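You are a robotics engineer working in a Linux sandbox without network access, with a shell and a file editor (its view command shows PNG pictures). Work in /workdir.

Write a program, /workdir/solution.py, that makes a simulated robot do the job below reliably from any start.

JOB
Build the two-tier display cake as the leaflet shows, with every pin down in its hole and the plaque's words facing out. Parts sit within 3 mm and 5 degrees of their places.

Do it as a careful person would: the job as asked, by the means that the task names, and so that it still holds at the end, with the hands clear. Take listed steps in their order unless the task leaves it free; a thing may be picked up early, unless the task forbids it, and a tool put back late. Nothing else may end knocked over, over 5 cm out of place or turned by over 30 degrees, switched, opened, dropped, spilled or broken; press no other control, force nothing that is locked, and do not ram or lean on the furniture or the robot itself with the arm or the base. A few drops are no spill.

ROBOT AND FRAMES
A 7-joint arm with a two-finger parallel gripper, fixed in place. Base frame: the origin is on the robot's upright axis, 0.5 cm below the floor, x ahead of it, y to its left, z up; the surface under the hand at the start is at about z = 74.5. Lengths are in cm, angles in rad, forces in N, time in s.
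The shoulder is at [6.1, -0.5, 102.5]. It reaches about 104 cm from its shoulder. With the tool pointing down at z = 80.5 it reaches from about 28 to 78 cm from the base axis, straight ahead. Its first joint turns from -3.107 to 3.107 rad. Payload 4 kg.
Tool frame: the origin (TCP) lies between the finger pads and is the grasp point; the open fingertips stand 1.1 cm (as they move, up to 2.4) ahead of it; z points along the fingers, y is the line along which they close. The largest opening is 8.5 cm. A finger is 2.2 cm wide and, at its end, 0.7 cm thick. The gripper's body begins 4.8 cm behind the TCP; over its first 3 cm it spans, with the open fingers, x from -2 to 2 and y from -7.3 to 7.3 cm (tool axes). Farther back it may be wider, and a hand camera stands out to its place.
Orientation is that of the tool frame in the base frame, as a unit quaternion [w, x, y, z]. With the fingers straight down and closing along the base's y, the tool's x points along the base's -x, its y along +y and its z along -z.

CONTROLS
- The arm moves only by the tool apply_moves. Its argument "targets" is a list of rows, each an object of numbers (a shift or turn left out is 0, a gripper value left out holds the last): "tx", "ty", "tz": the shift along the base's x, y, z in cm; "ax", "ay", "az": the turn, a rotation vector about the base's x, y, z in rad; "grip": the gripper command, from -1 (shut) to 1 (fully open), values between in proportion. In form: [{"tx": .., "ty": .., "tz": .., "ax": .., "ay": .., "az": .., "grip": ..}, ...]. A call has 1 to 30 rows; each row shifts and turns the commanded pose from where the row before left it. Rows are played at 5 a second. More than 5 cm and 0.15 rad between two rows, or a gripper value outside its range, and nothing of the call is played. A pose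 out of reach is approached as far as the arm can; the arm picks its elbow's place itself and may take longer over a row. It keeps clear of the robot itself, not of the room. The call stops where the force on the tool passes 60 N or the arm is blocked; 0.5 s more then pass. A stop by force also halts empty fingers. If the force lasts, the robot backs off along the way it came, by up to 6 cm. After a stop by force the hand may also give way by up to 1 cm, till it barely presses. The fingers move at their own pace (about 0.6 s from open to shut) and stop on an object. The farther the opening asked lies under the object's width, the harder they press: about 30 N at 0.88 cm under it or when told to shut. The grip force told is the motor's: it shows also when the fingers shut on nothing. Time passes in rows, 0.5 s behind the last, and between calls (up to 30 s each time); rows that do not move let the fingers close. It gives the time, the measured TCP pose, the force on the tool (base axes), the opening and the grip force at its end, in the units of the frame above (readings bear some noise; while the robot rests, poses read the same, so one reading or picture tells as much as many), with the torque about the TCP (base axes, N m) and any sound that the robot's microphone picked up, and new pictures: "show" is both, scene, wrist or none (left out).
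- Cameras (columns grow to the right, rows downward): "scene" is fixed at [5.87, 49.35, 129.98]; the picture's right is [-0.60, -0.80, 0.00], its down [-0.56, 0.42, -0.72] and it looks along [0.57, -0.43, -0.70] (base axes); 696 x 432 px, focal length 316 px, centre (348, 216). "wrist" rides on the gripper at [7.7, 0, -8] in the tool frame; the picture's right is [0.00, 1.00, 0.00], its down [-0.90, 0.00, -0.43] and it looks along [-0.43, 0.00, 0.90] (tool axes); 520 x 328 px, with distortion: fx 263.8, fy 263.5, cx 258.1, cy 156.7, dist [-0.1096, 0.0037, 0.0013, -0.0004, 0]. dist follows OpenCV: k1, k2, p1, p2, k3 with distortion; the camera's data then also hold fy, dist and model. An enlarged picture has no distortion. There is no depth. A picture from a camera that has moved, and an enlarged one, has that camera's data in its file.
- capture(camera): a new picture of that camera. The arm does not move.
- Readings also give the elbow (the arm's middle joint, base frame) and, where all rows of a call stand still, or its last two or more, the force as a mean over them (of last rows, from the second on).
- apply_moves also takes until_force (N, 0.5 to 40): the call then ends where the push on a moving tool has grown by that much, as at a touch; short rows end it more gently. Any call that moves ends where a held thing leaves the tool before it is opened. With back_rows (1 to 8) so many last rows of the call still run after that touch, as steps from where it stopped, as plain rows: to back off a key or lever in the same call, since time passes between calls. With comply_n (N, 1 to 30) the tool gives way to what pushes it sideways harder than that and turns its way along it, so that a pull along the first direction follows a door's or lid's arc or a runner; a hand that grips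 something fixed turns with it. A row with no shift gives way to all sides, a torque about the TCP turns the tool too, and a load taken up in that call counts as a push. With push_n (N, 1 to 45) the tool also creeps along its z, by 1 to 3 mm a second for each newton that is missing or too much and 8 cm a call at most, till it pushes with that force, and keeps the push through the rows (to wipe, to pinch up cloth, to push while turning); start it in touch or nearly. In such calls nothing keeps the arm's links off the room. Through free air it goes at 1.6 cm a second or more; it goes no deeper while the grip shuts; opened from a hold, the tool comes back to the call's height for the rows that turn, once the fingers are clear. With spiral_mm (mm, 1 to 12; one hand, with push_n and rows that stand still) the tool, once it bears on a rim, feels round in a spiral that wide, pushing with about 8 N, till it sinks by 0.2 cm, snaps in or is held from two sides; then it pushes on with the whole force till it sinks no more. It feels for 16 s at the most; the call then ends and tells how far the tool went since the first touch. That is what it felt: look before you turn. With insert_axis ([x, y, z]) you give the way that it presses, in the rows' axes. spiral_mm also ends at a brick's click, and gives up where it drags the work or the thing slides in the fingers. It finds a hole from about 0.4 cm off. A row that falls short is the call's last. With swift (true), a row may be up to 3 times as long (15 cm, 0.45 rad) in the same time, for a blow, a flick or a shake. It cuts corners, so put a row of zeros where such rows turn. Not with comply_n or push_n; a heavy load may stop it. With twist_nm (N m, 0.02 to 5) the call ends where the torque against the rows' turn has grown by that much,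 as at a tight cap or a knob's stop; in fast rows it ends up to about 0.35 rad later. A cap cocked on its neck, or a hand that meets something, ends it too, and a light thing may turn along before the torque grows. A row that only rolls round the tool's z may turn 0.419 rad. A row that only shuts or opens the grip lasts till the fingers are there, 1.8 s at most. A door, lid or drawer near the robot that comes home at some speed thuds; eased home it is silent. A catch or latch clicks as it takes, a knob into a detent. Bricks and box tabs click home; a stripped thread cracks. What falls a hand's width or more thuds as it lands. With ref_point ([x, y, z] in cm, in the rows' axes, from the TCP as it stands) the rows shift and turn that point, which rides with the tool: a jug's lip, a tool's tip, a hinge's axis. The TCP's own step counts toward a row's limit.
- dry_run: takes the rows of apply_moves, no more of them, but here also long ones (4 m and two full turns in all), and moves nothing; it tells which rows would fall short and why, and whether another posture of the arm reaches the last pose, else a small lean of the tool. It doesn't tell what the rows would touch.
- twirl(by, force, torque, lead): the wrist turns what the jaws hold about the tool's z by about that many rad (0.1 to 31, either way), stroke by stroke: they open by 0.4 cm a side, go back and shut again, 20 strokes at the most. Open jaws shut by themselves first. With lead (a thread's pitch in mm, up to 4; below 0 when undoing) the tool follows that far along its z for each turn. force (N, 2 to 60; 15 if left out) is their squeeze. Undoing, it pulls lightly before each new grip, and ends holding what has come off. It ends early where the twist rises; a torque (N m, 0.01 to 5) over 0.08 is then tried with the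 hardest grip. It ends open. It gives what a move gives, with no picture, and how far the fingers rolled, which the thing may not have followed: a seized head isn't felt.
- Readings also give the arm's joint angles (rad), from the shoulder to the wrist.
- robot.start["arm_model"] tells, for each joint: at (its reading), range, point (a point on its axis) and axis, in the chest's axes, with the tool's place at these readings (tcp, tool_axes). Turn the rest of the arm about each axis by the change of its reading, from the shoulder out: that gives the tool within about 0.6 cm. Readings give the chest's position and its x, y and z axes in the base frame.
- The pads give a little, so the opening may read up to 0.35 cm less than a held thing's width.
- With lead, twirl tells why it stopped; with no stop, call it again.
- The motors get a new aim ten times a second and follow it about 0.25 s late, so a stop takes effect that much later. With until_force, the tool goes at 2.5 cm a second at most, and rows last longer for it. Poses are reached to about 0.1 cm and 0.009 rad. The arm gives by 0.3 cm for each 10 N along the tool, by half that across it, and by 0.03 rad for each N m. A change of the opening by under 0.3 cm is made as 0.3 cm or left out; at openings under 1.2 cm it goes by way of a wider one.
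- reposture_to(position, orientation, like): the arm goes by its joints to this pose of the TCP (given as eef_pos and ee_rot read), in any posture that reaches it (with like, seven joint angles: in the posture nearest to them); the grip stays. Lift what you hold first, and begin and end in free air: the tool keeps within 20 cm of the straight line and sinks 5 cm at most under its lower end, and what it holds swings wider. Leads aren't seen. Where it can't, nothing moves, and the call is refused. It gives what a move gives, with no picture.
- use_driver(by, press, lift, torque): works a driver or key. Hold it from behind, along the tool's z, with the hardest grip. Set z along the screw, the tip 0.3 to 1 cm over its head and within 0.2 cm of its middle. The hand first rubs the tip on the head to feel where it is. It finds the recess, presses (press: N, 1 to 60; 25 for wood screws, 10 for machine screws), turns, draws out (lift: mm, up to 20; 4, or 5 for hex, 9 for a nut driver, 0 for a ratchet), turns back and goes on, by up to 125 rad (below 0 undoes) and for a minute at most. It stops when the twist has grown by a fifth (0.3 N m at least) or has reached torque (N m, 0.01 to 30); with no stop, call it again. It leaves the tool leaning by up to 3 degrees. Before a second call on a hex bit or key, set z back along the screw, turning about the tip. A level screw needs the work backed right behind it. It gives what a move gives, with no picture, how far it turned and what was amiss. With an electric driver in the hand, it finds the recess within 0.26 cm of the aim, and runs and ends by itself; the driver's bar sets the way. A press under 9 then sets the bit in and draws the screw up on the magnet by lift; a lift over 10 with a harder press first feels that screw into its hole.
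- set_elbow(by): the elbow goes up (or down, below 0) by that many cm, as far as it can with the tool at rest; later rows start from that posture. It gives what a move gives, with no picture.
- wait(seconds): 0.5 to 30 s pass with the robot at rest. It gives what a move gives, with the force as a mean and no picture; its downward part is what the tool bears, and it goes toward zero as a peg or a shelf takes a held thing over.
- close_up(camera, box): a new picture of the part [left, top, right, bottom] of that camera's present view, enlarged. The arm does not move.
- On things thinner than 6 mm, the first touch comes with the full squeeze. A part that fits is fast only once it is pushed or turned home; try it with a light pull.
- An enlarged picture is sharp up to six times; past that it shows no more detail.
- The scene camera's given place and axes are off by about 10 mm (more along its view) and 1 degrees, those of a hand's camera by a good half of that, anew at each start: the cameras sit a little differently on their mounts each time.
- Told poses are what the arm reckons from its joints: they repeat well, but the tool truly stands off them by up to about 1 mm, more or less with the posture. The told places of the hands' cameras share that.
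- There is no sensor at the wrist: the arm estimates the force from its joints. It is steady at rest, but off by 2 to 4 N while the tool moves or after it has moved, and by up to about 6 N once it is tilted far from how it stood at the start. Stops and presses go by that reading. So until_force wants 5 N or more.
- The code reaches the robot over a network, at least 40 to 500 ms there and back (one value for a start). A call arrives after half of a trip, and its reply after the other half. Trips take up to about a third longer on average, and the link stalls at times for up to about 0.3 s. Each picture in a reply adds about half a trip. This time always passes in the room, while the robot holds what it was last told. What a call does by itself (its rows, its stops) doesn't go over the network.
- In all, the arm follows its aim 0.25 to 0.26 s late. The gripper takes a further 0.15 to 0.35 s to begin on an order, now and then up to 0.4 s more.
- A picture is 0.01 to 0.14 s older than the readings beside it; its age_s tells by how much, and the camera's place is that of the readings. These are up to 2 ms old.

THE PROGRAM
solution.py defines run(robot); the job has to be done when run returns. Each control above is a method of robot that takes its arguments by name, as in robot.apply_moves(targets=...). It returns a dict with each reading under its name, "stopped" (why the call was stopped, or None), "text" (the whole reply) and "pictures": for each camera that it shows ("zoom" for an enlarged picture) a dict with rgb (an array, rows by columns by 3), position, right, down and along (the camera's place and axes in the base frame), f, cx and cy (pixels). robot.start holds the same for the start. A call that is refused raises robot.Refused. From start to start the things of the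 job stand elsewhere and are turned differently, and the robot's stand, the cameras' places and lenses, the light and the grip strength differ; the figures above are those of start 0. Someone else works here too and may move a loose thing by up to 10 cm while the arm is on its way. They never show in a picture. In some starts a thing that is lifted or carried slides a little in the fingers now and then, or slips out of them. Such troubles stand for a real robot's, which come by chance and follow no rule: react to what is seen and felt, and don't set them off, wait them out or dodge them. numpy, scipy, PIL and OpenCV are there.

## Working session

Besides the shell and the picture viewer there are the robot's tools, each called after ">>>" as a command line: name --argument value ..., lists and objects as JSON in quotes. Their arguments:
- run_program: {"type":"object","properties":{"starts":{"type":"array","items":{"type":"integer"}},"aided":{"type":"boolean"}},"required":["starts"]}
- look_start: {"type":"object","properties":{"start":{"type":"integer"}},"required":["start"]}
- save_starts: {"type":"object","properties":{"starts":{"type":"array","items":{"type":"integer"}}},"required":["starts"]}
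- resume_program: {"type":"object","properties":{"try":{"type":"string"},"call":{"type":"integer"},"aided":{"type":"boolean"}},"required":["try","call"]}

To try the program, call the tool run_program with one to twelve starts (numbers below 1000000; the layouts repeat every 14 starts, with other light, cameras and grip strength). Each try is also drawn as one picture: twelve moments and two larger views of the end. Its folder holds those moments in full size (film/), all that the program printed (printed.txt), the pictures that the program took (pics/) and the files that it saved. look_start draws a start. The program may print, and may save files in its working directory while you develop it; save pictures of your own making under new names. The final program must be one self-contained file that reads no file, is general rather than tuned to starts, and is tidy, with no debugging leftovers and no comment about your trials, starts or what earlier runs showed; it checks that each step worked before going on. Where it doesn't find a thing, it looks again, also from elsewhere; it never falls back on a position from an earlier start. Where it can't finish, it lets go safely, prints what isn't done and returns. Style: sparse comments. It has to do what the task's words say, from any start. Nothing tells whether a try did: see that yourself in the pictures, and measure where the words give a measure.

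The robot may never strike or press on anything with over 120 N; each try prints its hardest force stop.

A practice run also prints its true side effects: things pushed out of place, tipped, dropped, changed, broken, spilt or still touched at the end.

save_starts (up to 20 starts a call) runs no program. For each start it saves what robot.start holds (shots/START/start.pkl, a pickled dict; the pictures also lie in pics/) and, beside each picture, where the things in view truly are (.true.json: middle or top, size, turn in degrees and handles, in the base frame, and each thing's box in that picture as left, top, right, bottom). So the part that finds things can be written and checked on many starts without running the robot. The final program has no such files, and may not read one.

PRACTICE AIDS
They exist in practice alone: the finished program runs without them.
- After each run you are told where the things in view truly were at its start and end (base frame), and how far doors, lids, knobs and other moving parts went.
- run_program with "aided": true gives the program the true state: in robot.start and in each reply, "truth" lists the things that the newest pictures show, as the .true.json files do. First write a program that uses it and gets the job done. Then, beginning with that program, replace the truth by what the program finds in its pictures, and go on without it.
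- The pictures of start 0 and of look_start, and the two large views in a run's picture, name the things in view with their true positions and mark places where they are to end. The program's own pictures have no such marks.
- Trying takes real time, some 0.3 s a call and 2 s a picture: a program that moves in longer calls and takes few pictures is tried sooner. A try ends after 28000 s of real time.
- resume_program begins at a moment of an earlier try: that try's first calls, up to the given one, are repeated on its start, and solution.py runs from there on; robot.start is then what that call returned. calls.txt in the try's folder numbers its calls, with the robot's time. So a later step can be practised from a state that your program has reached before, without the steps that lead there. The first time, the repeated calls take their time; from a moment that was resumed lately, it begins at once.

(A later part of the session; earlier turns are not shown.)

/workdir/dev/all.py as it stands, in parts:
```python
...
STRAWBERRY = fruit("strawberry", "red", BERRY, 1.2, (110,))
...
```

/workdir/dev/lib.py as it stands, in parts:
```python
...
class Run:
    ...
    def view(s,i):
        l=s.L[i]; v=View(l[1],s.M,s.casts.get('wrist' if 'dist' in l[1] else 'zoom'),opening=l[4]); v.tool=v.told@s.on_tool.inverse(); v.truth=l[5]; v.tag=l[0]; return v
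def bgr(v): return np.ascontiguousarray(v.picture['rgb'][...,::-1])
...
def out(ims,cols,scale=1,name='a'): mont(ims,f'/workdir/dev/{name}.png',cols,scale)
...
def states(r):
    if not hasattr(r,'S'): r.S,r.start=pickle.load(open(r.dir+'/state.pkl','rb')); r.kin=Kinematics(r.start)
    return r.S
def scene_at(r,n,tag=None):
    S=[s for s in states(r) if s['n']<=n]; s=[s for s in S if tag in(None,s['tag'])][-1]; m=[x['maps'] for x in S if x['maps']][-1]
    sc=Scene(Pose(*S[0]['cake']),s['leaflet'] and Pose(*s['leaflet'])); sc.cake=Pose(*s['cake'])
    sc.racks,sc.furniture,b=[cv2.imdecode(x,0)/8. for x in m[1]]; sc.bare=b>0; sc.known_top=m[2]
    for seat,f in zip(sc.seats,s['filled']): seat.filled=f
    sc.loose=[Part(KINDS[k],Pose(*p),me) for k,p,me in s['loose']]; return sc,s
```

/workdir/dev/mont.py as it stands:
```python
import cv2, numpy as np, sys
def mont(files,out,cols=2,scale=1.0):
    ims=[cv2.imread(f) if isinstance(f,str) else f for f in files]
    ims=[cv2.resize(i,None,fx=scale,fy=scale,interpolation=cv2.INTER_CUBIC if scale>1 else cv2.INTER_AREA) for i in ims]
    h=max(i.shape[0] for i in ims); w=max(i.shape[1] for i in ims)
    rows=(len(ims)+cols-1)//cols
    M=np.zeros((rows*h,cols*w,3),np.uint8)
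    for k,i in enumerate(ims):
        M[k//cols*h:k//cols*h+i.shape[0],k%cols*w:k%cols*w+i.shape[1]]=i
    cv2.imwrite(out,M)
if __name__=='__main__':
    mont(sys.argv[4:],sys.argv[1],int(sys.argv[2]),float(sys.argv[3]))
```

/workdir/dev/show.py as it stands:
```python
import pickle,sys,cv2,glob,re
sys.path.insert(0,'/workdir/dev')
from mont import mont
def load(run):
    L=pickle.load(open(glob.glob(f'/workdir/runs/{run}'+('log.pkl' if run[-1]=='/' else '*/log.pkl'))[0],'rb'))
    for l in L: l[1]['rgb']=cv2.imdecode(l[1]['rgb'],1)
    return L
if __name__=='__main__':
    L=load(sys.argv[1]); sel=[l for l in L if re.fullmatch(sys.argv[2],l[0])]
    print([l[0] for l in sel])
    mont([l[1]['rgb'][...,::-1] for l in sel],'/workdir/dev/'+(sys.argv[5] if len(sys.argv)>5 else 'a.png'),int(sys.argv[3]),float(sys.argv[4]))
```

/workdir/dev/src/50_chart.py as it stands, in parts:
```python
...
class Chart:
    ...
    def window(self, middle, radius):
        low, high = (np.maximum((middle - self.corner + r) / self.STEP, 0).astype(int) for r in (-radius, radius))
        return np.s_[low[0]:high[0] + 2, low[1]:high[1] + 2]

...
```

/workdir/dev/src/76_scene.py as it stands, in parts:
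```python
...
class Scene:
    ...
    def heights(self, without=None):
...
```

```bash
cd /workdir; grep -vE "set_elbow|stock" runs/016_start30/out.txt | grep -B5 -A4 "STOP" | cut -c1-190; echo 33; grep -vE "set_elbow|stock" runs/016_start33/out.txt | grep -B22 "SETB" | head -14| cut -c1-170
cat > dev/t2.py <<'E'
from lib import *
r=Run('016_start30'); sc,s=scene_at(r,370,'plan'); p=[p for p in sc.loose if p.kind is STRAWBERRY][0]; print(p.centre,p.pose.z)
H=sc.heights()-r.table; im=cv2.applyColorMap(np.clip(H*25,0,255).astype(np.uint8),cv2.COLORMAP_TURBO); im[sc.bare&(H<.1)]=120
w=sc.chart.window(p.centre,10); i=s['pic']
r3=Run('016_start33'); j=[x['pic'] for x in states(r3) if x['tag']=='SETBACK'][0]
out([cv2.resize(im[w][::-1,::-1],(328,328),interpolation=0),bgr(r.view(i)),bgr(r3.view(j-11)),bgr(r3.view(j-10))],4,.75)
E
python3 dev/t2.py
```

```text
[230 p70 t499] measured strawberry [10.43 58.99 75.02] tilt 111.9 <true [ 0.03  0.01 -0.08] tilt 110> 2
[230 p70 t499] plan cost 1.81 lean 57 gamma 55 skew 0 gc 0.35 room 1.3 seat [-3.55 -6.15  0.  ]
[234 p71 t512] last look [-0.02  0.05 -0.03]
[236 p71 t519] gripped 2.48 2.7 [-0.01 -0.09  0.01]
[238 p72 t521] in hand strawberry [10.4  58.91 79.01] tilt 112.2 <true [ 0.06 -0.02 -0.06] tilt 110> [0.   0.02 0.01] [-0.01  0.12  0.06]
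[239 p72 t523] STOP stopped in row 3: the held thing left the tool; the commanded pose is now the measured one [12.1, 59.29, 81.15] F[-1.9  0.8 -0.3]
[239 p72 t523] SETBACK the arm stopped on its way (stopped in row 3: the held thing left the tool; the commanded pose is now the measured one)
[242 p72 t530] felt [-0.02 -0.05 -0.2 ] True F[-0.7 -0.6  2.1]
[253 p76 t557] track 48 48 [ 0.04 -0.05 -0.03] [0.05 0.06 0.07 0.09]
[284 p90 t622] measured strawberry [ 4.83 58.53 75.1 ] tilt 111.2 <true [-0.09  0.07 -0.06] tilt 111> 2
33
[211 p69 t445] plan cost 2.47 lean 55 gamma 55 skew 0 gc 0.35 room 1.3 seat [-3.55  6.15  0.  ]
[215 p70 t456] last look [-0.02  0.04 -0.02]
[217 p70 t461] gripped 2.48 2.7 [-0.01 -0.02 -0.01]
[219 p71 t463] in hand strawberry [51.01 29.12 78.33] tilt 110.5 <true [-0.04  0.06  0.02] tilt 110> [-0.02  0.03  0.04] [-0.29  0.16  0.37]
[222 p72 t471] in hand strawberry [47.23 40.51 89.47] tilt 0.3 <true [ 0.07 -0.01 -0.02] tilt 0> [-0.04  0.02  0.05] [-0.38  0.17  0.5 ]
[223 p73 t471] track 9 12 [-0.03  0.08 -0.02] [0.02 0.02 0.02 0.04]
[225 p73 t480] felt [ 0.04 -0.   -0.31] False F[1.7 2.  4.7]
[228 p74 t483] in hand strawberry [47.16 40.61 89.53] tilt 0.3 <true [ 0.04 -0.01 -0.08] tilt 0> [-0.03  0.03  0.04] [-0.31  0.2   0.43]
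[229 p75 t483] track 9 12 [0.01 0.   0.  ] [0.02 0.02 0.02 0.04]
[231 p75 t492] felt [ 0.04 -0.02 -0.36] False F[1.3 2.5 4. ]
[234 p76 t495] in hand strawberry [47.22 40.67 89.6 ] tilt 0.2 <true [-0.03  0.04 -0.05] tilt 0> [-0.04  0.02  0.04] [-0.32  0.19  0.48]
[235 p77 t495] track 9 12 [ 0.02 -0.02 -0.  ] [0.02 0.02 0.02 0.05]
[237 p77 t503] felt [-0.06  0.15 -0.35] False F[-1.1  4.5  2.5]
[240 p78 t506] in hand strawberry [47.21 40.6  89.55] tilt 0.2 <true [-0.01 -0.   -0.1 ] tilt 1> [-0.02  0.03  0.04] [-0.33  0.18  0.45]
[19.99 73.24 75.  ] [ 0.85 -0.38 -0.37]
```

View /workdir/dev/a.png

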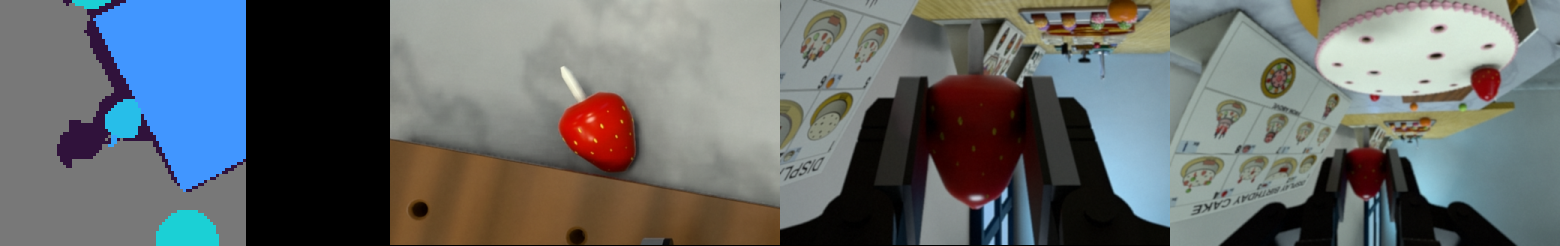

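```bash
cd /workdir && wc -l dev/src/*.py && cat dev/build.sh dev/x_dev.py dev/ed.py
```

```text
  124 dev/src/10_base.py
  145 dev/src/20_arm.py
  201 dev/src/30_view.py
  239 dev/src/40_shape.py
   94 dev/src/50_chart.py
   92 dev/src/60_move.py
  101 dev/src/70_cake.py
  131 dev/src/72_find.py
   87 dev/src/74_measure.py
  171 dev/src/76_scene.py
  130 dev/src/80_plan.py
  103 dev/src/85_survey.py
  238 dev/src/90_job.py
 1856 total
#!/bin/bash
# build.sh [extra files]  -> solution.py
cd /workdir; cat dev/src/*.py "$@" > solution.py; python3 -m py_compile solution.py && wc -l solution.py


import pickle, time, sys, traceback
MAXSB=3; SB=[]
class Abort(BaseException): pass
LOG=[]; SPY=[None]; STATE=[]; SV=[None]; CONS=sys.stdout
np.set_printoptions(precision=2,suppress=True,linewidth=200)
class Spy:
    def __init__(s,robot):
        s.r=robot; s.start=robot.start; s.Refused=robot.Refused; s.n=0; s.opening=robot.start['gripper_width']; s.truth=robot.start.get('truth'); s.t=0; s.last=robot.start
        for k,p in robot.start['pictures'].items(): s.keep('start_'+k,p)
    def keep(s,tag,p):
        q=dict(p); q['rgb']=cv2.imencode('.png',p['rgb'])[1]; LOG.append((tag,q,s.n,None,s.opening,s.truth))
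    def __getattr__(s,name):
        def f(**k):
            try: r=getattr(s.r,name)(**k)
            except s.Refused as e: trace('REFUSED',name,str(e)[:150]); raise
            s.n+=1; s.opening=r.get('gripper_width',s.opening); s.t=r.get('t',s.t)
            if 'ft_force' in r: s.last=r
            if name in('reposture_to','set_elbow'): trace(name,np.array(r['joint angles']))
            if r.get('stopped') and k.get('until_force',0)!=7: trace('STOP',r['stopped'][:150],r.get('eef_pos'),'F')
            for l in r.get('text','').split('\n'):
                if 'sound' in l.lower() or 'heard' in l.lower(): trace('SOUND',l[:150])
            for p in (r.get('pictures') or {}).values():
                s.truth=r.get('truth'); s.keep('/'.join(x.name for x in traceback.extract_stack()[-4:-1]),p); p['index']=len(LOG)-1
            return r
        return f
TNAME={'strawberry':'wax strawberry','pillar':'cake pillar','candle':'birthday candle','small cake':'small display cake','plaque':'plaque'}
TMID={'strawberry':1.05,'pillar':1.9,'candle':2.5,'small cake':3.7,'plaque':.95}
def xtilt(p): return round(float(np.degrees(angle_between(p.z,UP))),1)
def xfmt(a):
    if isinstance(a,str) and a=='F': return 'F'+str(np.array(SPY[0].last['ft_force']).round(1))
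    if isinstance(a,Part):
        s=f'{a.kind.name} {a.centre} tilt {xtilt(a.pose)}'; c=a.pose.p+a.pose.z*TMID.get(a.kind.name,.7)
        T=[t for t in (SPY[0].truth or []) if TNAME.get(a.kind.name,a.kind.name) in t['name'] and 'centre' in t]
        if T:
            t=min(T,key=lambda t:norm(t['centre']-c)); s+=f" <true {np.array(t['centre'])-c} tilt {t.get('tilt')}>"
        return s
    if isinstance(a,Plan):
        if a.cost==np.inf: return 'NONE'
        g=a.grasp.tool
        return f"cost {a.cost:.2f} lean {180-xtilt(a.tool):.0f} gamma {np.degrees(np.arctan2(-g.x[2],-g.z[2])):.0f} skew {np.degrees(np.arcsin(g.y[2])):.0f} gc {a.grasp.cost:.2f} room {a.room} "+(f'seat {a.seat.place}' if a.seat else f'HOP {a.rest.p} tilt {xtilt(a.rest)}')
    if isinstance(a,Surveyor):
        SV[0]=a; return f'{a.scene.cake.p} {np.degrees(bearing(a.scene.cake.x)):.1f} '+'; '.join(f'{p.kind.name[:5]}{p.centre.round(1)}' for p in a.scene.loose)
    return str(a)
def trace(*a):
    s=f'[{SPY[0].n} p{len(LOG)-1} t{SPY[0].t:.0f}] '+' '.join(xfmt(x) for x in a); print(s,flush=True)
    if a[0] in('SETBACK','END'): print(s[:160],file=CONS)
    if a[0]=='SETBACK':
        SB.append(sum(s.filled for s in SV[0].scene.seats))
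        if SB.count(SB[-1])>=MAXSB: raise Abort
    if SV[0] and a[0] in('scene','plan','SETBACK','in hand','track','measured','seated','END','stock'):
        sc=SV[0].scene; P=lambda p:p and (p.p,p.R); c=SV[0].camera
        STATE.append(dict(tag=a[0],n=SPY[0].n,pic=len(LOG)-1,cake=P(sc.cake),table=sc.table,leaflet=P(sc.leaflet),filled=[s.filled for s in sc.seats],loose=[(p.kind.name,P(p.pose),p.measured) for p in sc.loose],
            part=[(x.kind.name,P(x.pose)) for x in a if isinstance(x,Part)],arm=(P(SV[0].arm.pose),SV[0].arm.joints,SV[0].arm.opening,SV[0].arm.load),
            maps=(sc.chart.corner,[cv2.imencode('.png',(m*8.).astype(np.uint8))[1] for m in(sc.racks,sc.furniture,sc.bare)],list(sc.known_top)) if a[0] in('scene','stock') else None))
        if a[0]=='scene': np.save('cal.npy',np.r_[c.mount.shift,rotvec(c.mount.turn),sc.cake.p,bearing(sc.cake.x),c.casts['wrist'],c.casts['zoom'],c.on_tool.p,rotvec(c.on_tool.R)])
xrun=run
def run(robot):
    sys.stdout=open('out.txt','w'); SPY[0]=robot=Spy(robot); t=time.time()
    try: xrun(robot)
    except Abort: pass
    except Exception: traceback.print_exc(file=sys.stdout); print(traceback.format_exc()[-300:],file=CONS)
    trace('END',SV[0] and sum(s.filled for s in SV[0].scene.seats),'real',round(time.time()-t),'cpu',round(time.process_time()))
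    pickle.dump(LOG,open('log.pkl','wb')); pickle.dump((STATE,{k:v for k,v in robot.start.items() if k!='pictures'}),open('state.pkl','wb')); sys.stdout.flush()
def sub(p,a,b,c=1):
    import glob
    p=glob.glob('/workdir/dev/src/'+p+'*')[0]; s=open(p).read(); assert a in s,(p,a); open(p,'w').write(s.replace(a,b) if c==0 else s.replace(a,b,c))
def cut(p,a,b,new):
    "replace from marker a up to (not including) marker b"
    import glob
    p=glob.glob('/workdir/dev/src/'+p+'*')[0]; s=open(p).read(); i=s.index(a); j=s.index(b,i+1) if b else len(s); open(p,'w').write(s[:i]+new+s[j:])
```

```bash
cd /workdir && cat dev/src/10_base.py dev/src/20_arm.py dev/src/30_view.py
```

```text
"""Builds the two-tier display cake. Lengths in cm, angles in rad, base frame unless named."""
from contextlib import suppress
from dataclasses import dataclass
from functools import cached_property, lru_cache
from itertools import combinations, islice, product

import cv2
import numpy as np
from scipy.optimize import least_squares
from scipy.spatial.transform import Rotation

AHEAD, LEFT, UP = np.eye(3)
NOTHING = np.empty((0, 3))
rad = np.radians
norm = np.linalg.norm
outer = np.multiply.outer


class Setback(Exception):
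    """A step did not work and may be tried again."""


# ---------------------------------------------------------------- geometry

def unit(v):
    return v / np.maximum(norm(v, axis=-1, keepdims=True), 1e-12)


def dot(a, b):
    return np.sum(a * b, -1)


def rot(vector):
    return Rotation.from_rotvec(vector).as_matrix()


def rotvec(matrix):
    return Rotation.from_matrix(matrix).as_rotvec()


def rot_z(angle):
    return rot(outer(angle, UP))


def heading(angle):
    return np.stack([np.cos(angle), np.sin(angle), np.zeros_like(angle)], -1)


def bearing(v):
    return np.arctan2(v[..., 1], v[..., 0])


def circle(count):
    return np.arange(count) * 2 * np.pi / count


def wrap(angle):
    return (angle + np.pi) % (2 * np.pi) - np.pi


def angle_between(a, b):
    return np.arccos(np.clip(dot(unit(a), unit(b)), -1, 1))


def swing(a, b):
    """Rotation vector of the shortest turn from direction a to direction b."""
    return unit(np.cross(a, b) + 1e-9 * AHEAD) * angle_between(a, b)[..., None]


def at_height(point, z):
    return point * [1, 1, 0] + outer(z, UP)


def flat_distance(a, b):
    return norm((a - b)[..., :2], axis=-1)


def ramp(value, zero, one):
    return np.clip((value - zero) / (one - zero), 0, 1)


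def every(*choices):
    """All combinations of the choices, as one flat array for each."""
    return [grid.ravel() for grid in np.meshgrid(*choices, indexing="ij")]


def meeting_points(origins, rays):
    """Where rays (views, ..., 3) from several origins come closest, and by how much they miss."""
    across = np.eye(3) - rays[..., :, None] * rays[..., None, :]
    origins = np.reshape(origins, (-1,) + (1,) * (rays.ndim - 2) + (3,))
    points = np.linalg.solve(across.sum(0) + 1e-9 * np.eye(3), (across @ origins[..., None]).sum(0))[..., 0]
    return points, norm(np.cross(points - origins, rays), axis=-1).max(0)


class Pose:
    """One rigid pose, or an array of them."""

    def __init__(self, p=np.zeros(3), R=np.eye(3)):
        count = np.broadcast_shapes(np.shape(p)[:-1], np.shape(R)[:-2])
        self.p, self.R = p + np.zeros(count + (3,)), R + np.zeros(count + (3, 3))
        self.x, self.y, self.z = self.R[..., 0], self.R[..., 1], self.R[..., 2]

    @staticmethod
    def gather(poses):
        return Pose(np.vstack([pose.p.reshape(-1, 3) for pose in poses]),
                    np.vstack([pose.R.reshape(-1, 3, 3) for pose in poses]))

    def __getitem__(self, index):
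        return Pose(self.p[index], self.R[index])

    def __matmul__(self, other):
        return Pose(self.p + dot(self.R, other.p[..., None, :]), self.R @ other.R)

    def inverse(self):
        back = np.swapaxes(self.R, -1, -2)
        return Pose(-dot(back, self.p[..., None, :]), back)

    def shifted(self, shift):
        return Pose(self.p + shift, self.R)

    def carry(self, points):
        return self.p[..., None, :] + points @ np.swapaxes(self.R, -1, -2)


# ---------------------------------------------------------------- arm

TOOL_DOWN = np.diag([1.0, -1.0, -1.0])
FULL_OPENING = 8.5


class Kinematics:
    """Predicts what the arm can reach and how its joints follow a path."""

    def __init__(self, start):
        model = start["arm_model"]
        origin, axes = np.array(start["chest position"]), np.array(start["chest axes"])
        self.zero = np.array(model["at"])
        self.limits = np.array(model["range"])
        self.points = origin + np.array(model["point"]) @ axes
        self.axes = unit(np.array(model["axis"]) @ axes)
        self.tcp = origin + np.array(model["tcp"]) @ axes
        self.tool = (np.array(model["tool_axes"]) @ axes).T
        self.shoulder = at_height(self.points[0], self.points[1, 2])
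        self.upper = norm(self.points[3] - self.points[1])
        self.fore = norm(self.points[5] - self.points[3])
        self.hand = norm(self.tcp - self.points[5])

    def forward(self, joints):
        turn, shift, points, axes = np.eye(3), np.zeros(3), [], []
        for point, axis, step in zip(self.points, self.axes, rot(self.axes * (joints - self.zero)[:, None])):
            points.append(turn @ point + shift)
            axes.append(turn @ axis)
            shift = shift + turn @ (point - step @ point)
            turn = turn @ step
        return Pose(turn @ self.tcp + shift, turn @ self.tool), np.array(points), np.array(axes)

    def follow(self, joints, path):
        """Joint angles at the end of a path, or None if a joint runs out or the elbow sinks."""
        for aim in path:
            for _ in range(3):
                tool, points, axes = self.forward(joints)
                J = np.vstack([np.cross(axes, tool.p - points).T / 100, axes.T])
                error = np.r_[(aim.p - tool.p) / 100, rotvec(aim.R @ tool.R.T)]
                joints = joints + J.T @ np.linalg.solve(J @ J.T + 1e-5 * np.eye(6), error)
            slack = np.minimum(joints - self.limits[:, 0], self.limits[:, 1] - joints).min()
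            if slack < 0.02 or norm(error) > 0.004 or joints[5] < 0.1 or points[3, 2] < self.shoulder[2] - 8:
                return None
        return joints

    def posture(self, pose):
        """The elbow-up arm at poses: shoulder to wrist, shoulder to elbow, and the wrist's three angles."""
        span = pose.p - self.hand * pose.z - self.shoulder
        length = norm(span, axis=-1, keepdims=True)
        along = span / length
        cos = np.clip((self.upper ** 2 + length ** 2 - self.fore ** 2) / (2 * self.upper * length), -1, 1)
        elbow = self.upper * (along * cos + unit(UP - along * along[..., 2:]) * np.sqrt(1 - cos ** 2))
        hinge = unit(np.cross(span - elbow, pose.z))
        outward = np.cross(pose.z, hinge)
        return (span, elbow, angle_between(hinge, np.cross(UP, along)), angle_between(span - elbow, pose.z),
                np.arctan2(dot(pose.y, outward), dot(pose.x, outward)))

    def slack(self, pose):
        """How far poses lie inside the working range; below 0 they are outside."""
        span, elbow, forearm_roll, bend, hand_roll = self.posture(pose)
        length = norm(span, axis=-1)
        return np.min([(self.upper + self.fore - 1.0 - length) / 15, (length - 27) / 15,
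                       (dot(elbow, heading(bearing(span))) - 4) / 15, bend - 0.3, self.limits[5, 1] - 0.1 - bend,
                       2.3 - forearm_roll, 2.75 - abs(hand_roll), 2.2 - abs(bearing(span))], axis=0)

    def split(self, pose):
        """A pose as azimuth, radius, height, lean (two values) and twist about the tool."""
        azimuth = bearing(pose.p - self.shoulder)
        local = rot_z(-azimuth) @ pose.R
        lean = swing(-UP, local[:, 2])
        roll = self.posture(pose)[4]
        twist = roll + wrap(bearing((rot(-lean) @ local)[:, 0]) - roll)
        return np.array([azimuth, flat_distance(pose.p, self.shoulder), pose.p[2], lean[0], lean[1], twist])

    def join(self, values):
        azimuth, radius, z, lean_x, lean_y, twist = np.asarray(values, float).T
        return Pose(at_height(self.shoulder + radius[..., None] * heading(azimuth), z),
                    rot_z(azimuth) @ rot(np.stack([lean_x, lean_y, 0 * z], -1)) @ rot_z(twist) @ TOOL_DOWN)

    def arc(self, a, b, fineness=1):
        """Poses from one split pose to another, one for each row."""
        change = np.abs(b - a)
        length = norm([change[0] * max(a[1], b[1]), change[1], change[2]])
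        count = int(fineness * max(length / 4.0, (change[0] + norm(change[3:5]) + change[5]) / 0.14)) + 1
        return self.join(np.linspace(a, b, count + 1)[1:])

    def tidy_joints(self, pose):
        """Joint angles for a pose with the elbow up and no joint wound up."""
        joints = np.array([0, 0.5, 0, 1.4, 0, 1.2, 0])
        goal = self.split(pose)
        joints[0] = wrap(goal[0] - self.split(self.forward(joints)[0])[0]) / self.axes[0, 2]
        reached = self.follow(joints, self.arc(self.split(self.forward(joints)[0]), goal))
        return joints if reached is None else reached


def line(start, end, step=3.0):
    """Poses on the straight way between two poses, one for each row."""
    shift, turn = end.p - start.p, rotvec(end.R @ start.R.T)
    count = int(max(norm(shift) / step, norm(turn) / 0.145)) + 1
    share = np.arange(1, count + 1)[:, None] / count
    return Pose(start.p + share * shift, rot(share * turn) @ start.R)


class Arm:
    """Plays poses on the robot and keeps its latest readings; load outlines what it holds, in the tool frame."""

    def __init__(self, robot):
        self.robot, self.load = robot, NOTHING
        self.note(robot.start)

    def note(self, reply):
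        self.pose = Pose(reply["eef_pos"], Rotation.from_quat(np.roll(reply["ee_rot"], -1)).as_matrix())
        self.joints = np.array(reply["joint angles"], float)
        self.opening = reply["gripper_width"]
        self.stopped = reply.get("stopped")

    def play(self, path, **options):
        """Moves through the poses; false if the robot stopped on the way."""
        path = list(path)
        for first in range(0, len(path), 28):
            poses = list(line(self.pose, path[first], 4.8)) + path[first + 1:first + 28]
            rows = [dict(zip(("tx", "ty", "tz", "ax", "ay", "az"), np.r_[b.p - a.p, rotvec(b.R @ a.R.T)].tolist()))
                    for a, b in zip([self.pose] + poses, poses)]
            self.note(self.robot.apply_moves(targets=rows[:30], **options))
            if self.stopped or norm(self.pose.p - poses[-1].p) > 1.0:
                return False
        return True

    def slide(self, goal, step=2.0, **options):
        return self.play(line(self.pose, goal, step), **options)

    def set_opening(self, width):
        grip = float(np.clip(2 * width / FULL_OPENING - 1, -1, 1))
        self.note(self.robot.apply_moves(targets=[{"grip": grip}] * 3))

    def reposture(self, pose, joints):
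        orientation = np.roll(Rotation.from_matrix(pose.R).as_quat(), 1)
        self.note(self.robot.reposture_to(position=pose.p.tolist(), orientation=orientation.tolist(),
                                          like=joints.tolist()))

    def raise_elbow(self):
        with suppress(self.robot.Refused):
            self.note(self.robot.set_elbow(by=20))


# ---------------------------------------------------------------- pictures

# Hue in degrees (from, to), saturation (from, to) and brightness against the table's (from, to).
COLOURS = {
    "red": (-28, 16, 0.62, 2, 0.1, 9),
    "green": (60, 135, 0.24, 2, 0.15, 9),
    "orange": (15, 42, 0.45, 2, 0.25, 9),
    "gold": (34, 60, 0.42, 2, 0.6, 9),
    "blue": (190, 250, 0.4, 2, 0.1, 9),
    "pink": (-50, 28, 0.1, 0.42, 0.85, 9),
    "wood": (2, 42, 0.3, 2, 0.1, 1.05),
    "bright orange": (15, 42, 0.5, 2, 0.95, 9),
    "white": (-200, 200, -1, 0.38, 0.25, 9),
    "any": (-200, 200, -1, 2, 0.1, 9),
    "plain": (-200, 200, -1, 0.17, 0.25, 9),
    "bare": (-200, 200, -1, 0.14, 0.72, 9),
}


def finger_tip(opening):
    return 2.4 - 1.3 * (max(opening - 0.9, 0) / 7.6) ** 2.4


def hand_boxes(opening):
    """The hand as boxes (x, y and z ranges) in the tool frame: fingers, linkage, body."""
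    half, tip = opening / 2, finger_tip(opening)
    fingers = [(-1.1, 1.1, half, half + 0.7, tip - 0.6, tip), (-1.1, 1.1, half, half + 1.35, tip - 4.2, tip - 0.6)]
    linkage = [(-1.4, 1.4, half, half + 3.1, tip - 6.0, tip - 4.1), (-1.8, 1.8, 0, half / 2 + 5.2, -9.0, -4.4)]
    body = [(-3.8, 3.8, -3.8, 3.8, -35, -10), (-5.3, -3, -1.7, 1.7, -12, -8.3),
            (5.5, 9.4, -2.1, 2.1, -11.5, -8.4), (3, 7.6, -4.5, 4.5, -16.6, -13.4)]
    mirror = np.array([1, 1, -1, -1, 1, 1])
    return np.r_[fingers, fingers * mirror], np.r_[linkage, linkage * mirror], np.array(body)


def box_points(box, spacing=99.0):
    """Points on the faces of a box."""
    ranges = np.reshape(box, (3, 2))
    points = np.stack(every(*[np.linspace(a, b, int(abs(b - a) / spacing) + 2) for a, b in ranges]), -1)
    return points[(points[..., None] == ranges).any((1, 2))]


class Mount:
    """How a camera truly sits against its told place, in its own axes."""

    def __init__(self):
        self.set(np.zeros(6))

    def set(self, values):
        self.shift, self.turn = values[:3], rot(values[3:])


def grey_of(picture):
    """The colour in which a picture shows the grey table."""
    pixels = picture["rgb"][::3, ::3].reshape(-1, 3).astype(float)
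    high, low = pixels.max(1), pixels.min(1)
    plain = (low > 0.72 * high) & (high > 0.75 * np.median(high)) & (high < 245)
    return np.median(pixels[plain] if plain.sum() > 100 else pixels, 0) + 1


class View:
    """A picture with its camera model; colours are scaled so that the table is about 1."""

    def __init__(self, picture, mount, cast=None, opening=FULL_OPENING, load=NOTHING):
        self.picture, self.mount, self.tool, self.opening, self.load = picture, mount, None, opening, load
        self.told = Pose(picture["position"], np.array([picture["right"], picture["down"], picture["along"]]).T)
        self.focal = np.array([picture["f"], picture.get("fy") or picture["f"]])
        self.middle = np.array([picture["cx"], picture["cy"]]) - 0.5
        self.dist = np.array(picture["dist"], float) if "dist" in picture else np.zeros(5)
        self.size = np.array(picture["rgb"].shape[1::-1])
        grey = grey_of(picture)
        grey = grey if cast is None else cast * grey.mean() / cast.mean()
        self.rgb = cv2.GaussianBlur((picture["rgb"] / grey).astype(np.float32), (0, 0), 0.7)
        self.layers = {"light": self.rgb.mean(2)}

    @property
    def origin(self):
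        return self.told.p + self.told.R @ self.mount.shift

    @property
    def axes(self):
        return self.told.R @ self.mount.turn

    def distort(self, xy):
        if not self.dist.any():
            return xy
        k1, k2, p1, p2, k3 = self.dist
        x, y = xy[..., 0], xy[..., 1]
        r2 = np.minimum(x * x + y * y, 2.6)
        scale = 1 + r2 * (k1 + r2 * (k2 + r2 * k3))
        return np.stack([x * scale + 2 * p1 * x * y + p2 * (r2 + 2 * x * x),
                         y * scale + 2 * p2 * x * y + p1 * (r2 + 2 * y * y)], -1)

    def project(self, points):
        local = (points - self.origin) @ self.axes
        return self.distort(np.clip(local[..., :2] / np.maximum(local[..., 2:], 1e-3), -5, 5)) * self.focal + self.middle

    def ray(self, pixels):
        xy = seen = (pixels - self.middle) / self.focal
        for _ in range(15):
            xy = xy + seen - self.distort(xy)
        return unit(np.concatenate([xy, np.ones_like(xy[..., :1])], -1) @ self.axes.T)

    def on_level(self, pixels, z):
        ray = self.ray(pixels)
        return self.origin + ray * ((z - self.origin[2]) / np.minimum(ray[..., 2], -1e-3))[..., None]

    def scale(self, point):
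        """Pixels to the cm at a point."""
        return self.focal[0] / max((point - self.origin) @ self.axes[:, 2], 4.0)

    def sample(self, image, pixels):
        """An image's values at pixels; 0 outside of it."""
        flat = pixels.reshape(-1, 2).astype(np.float32)
        where = np.pad(flat, ((0, 512 - len(flat) % 512), (0, 0))).reshape(-1, 512, 2)
        values = cv2.remap(image, where, None, cv2.INTER_LINEAR).reshape((-1,) + image.shape[2:])
        return values[:len(flat)].reshape(pixels.shape[:-1] + image.shape[2:])

    def layer(self, colour):
        """How well each pixel matches a named colour, from 0 to 1."""
        if colour not in self.layers:
            hue, saturation, value = cv2.split(cv2.cvtColor(self.rgb, cv2.COLOR_RGB2HSV))
            h0, h1, s0, s1, v0, v1 = COLOURS[colour]
            off = abs((hue - (h0 + h1) / 2 + 180) % 360 - 180) - (h1 - h0) / 2
            match = (ramp(off, 2, -2) * ramp(np.minimum(saturation - s0, s1 - saturation), -0.04, 0.04)
                     * ramp(np.minimum(value - v0, v1 - value), -0.05, 0.05))
            self.layers[colour] = match.astype(np.float32)
        return self.layers[colour]

    def contrast(self, pixels, others):
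        a, b = self.sample(self.rgb, pixels), self.sample(self.rgb, others)
        return np.tanh(7 * norm(a - b, axis=-1) / (norm(a + b, axis=-1) + 0.3))

    def blot(self, image, points):
        cv2.fillConvexPoly(image, cv2.convexHull(self.project(points).round().astype(np.int32)), 0)

    @cached_property
    def free(self):
        """1 where the hand does not hide the scene."""
        image = np.ones(self.rgb.shape[:2], np.float32)
        if self.tool is not None:
            fingers, linkage, _ = hand_boxes(self.opening - 0.2)
            for box in np.r_[fingers, linkage[::2]] + [-0.15, 0.15, 0, 0, 0, 0.15]:
                self.blot(image, self.tool.carry(box_points(box)))
        if len(self.load):
            self.blot(image, self.tool.carry(self.load))
        return image

    def sees(self, points):
        return self.sample(self.free, self.project(points)) > 0.99

    def holes(self, near):
        """Pixels of the small dark holes in bright surfaces at about the distance of a point."""
        scale = self.scale(near)
        green = self.rgb[..., 1]
        width = min(int(3.2 * scale), 200) | 1
        ground = cv2.medianBlur(np.clip(green * 100, 1, 255).astype(np.uint8), width) / 100
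        shade = green / ground
        weight = ramp(shade, 0.92, 0.78)
        count, labels, stats, _ = cv2.connectedComponentsWithStats((weight > 0.1).astype(np.uint8))
        found = []
        for label in range(1, count):
            x, y, w, h, area = stats[label]
            box = np.s_[y:y + h, x:x + w]
            whole = min(x, y, self.size[0] - x - w, self.size[1] - y - h) > 1 and self.free[box].all()
            if whole and 0.08 < area / scale ** 2 < 3 and area > 0.55 * w * h and shade[box].min() < 0.6 \
                    and ground[box].mean() > 0.62:
                moments = cv2.moments(weight[box] * (labels[box] == label))
                found.append([x + moments["m10"] / moments["m00"], y + moments["m01"] / moments["m00"]])
        return np.reshape(found, (-1, 2))


class Camera:
    """The camera on the hand."""

    def __init__(self, robot, arm):
        self.robot, self.arm, self.mount, self.casts = robot, arm, Mount(), {}
        self.first = View(robot.start["pictures"]["wrist"], self.mount)
        self.on_tool = arm.pose.inverse() @ self.first.told

    def view(self, reply, name, load=NOTHING):
        view = View(reply["pictures"][name], self.mount, self.casts.get(name), self.arm.opening, load)
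        tool = view.told @ self.on_tool.inverse()
        view.tool = self.arm.pose = Pose(tool.p, rot(rotvec(tool.R)))
        return view

    def wide(self):
        return self.view(self.robot.capture(camera="wrist"), "wrist", self.arm.load)

    def close(self, point, radius):
        """An enlarged picture of what lies within a radius of a point."""
        like = self.first
        point = (like.told @ (self.arm.pose @ self.on_tool).inverse() @ Pose(point)).p
        half = like.size * np.clip(radius * like.scale(point) / like.size[1], 0.08, 0.45)
        middle = np.clip(like.project(point), half + 1, like.size - half - 1)
        return self.view(self.robot.close_up(camera="wrist", box=np.r_[middle - half, middle + half].tolist()), "zoom")

    def learn_colours(self, views, point):
        self.casts = {"wrist": np.median([grey_of(view.picture) for view in views], 0),
                      "zoom": grey_of(self.close(point, 99).picture)}
```

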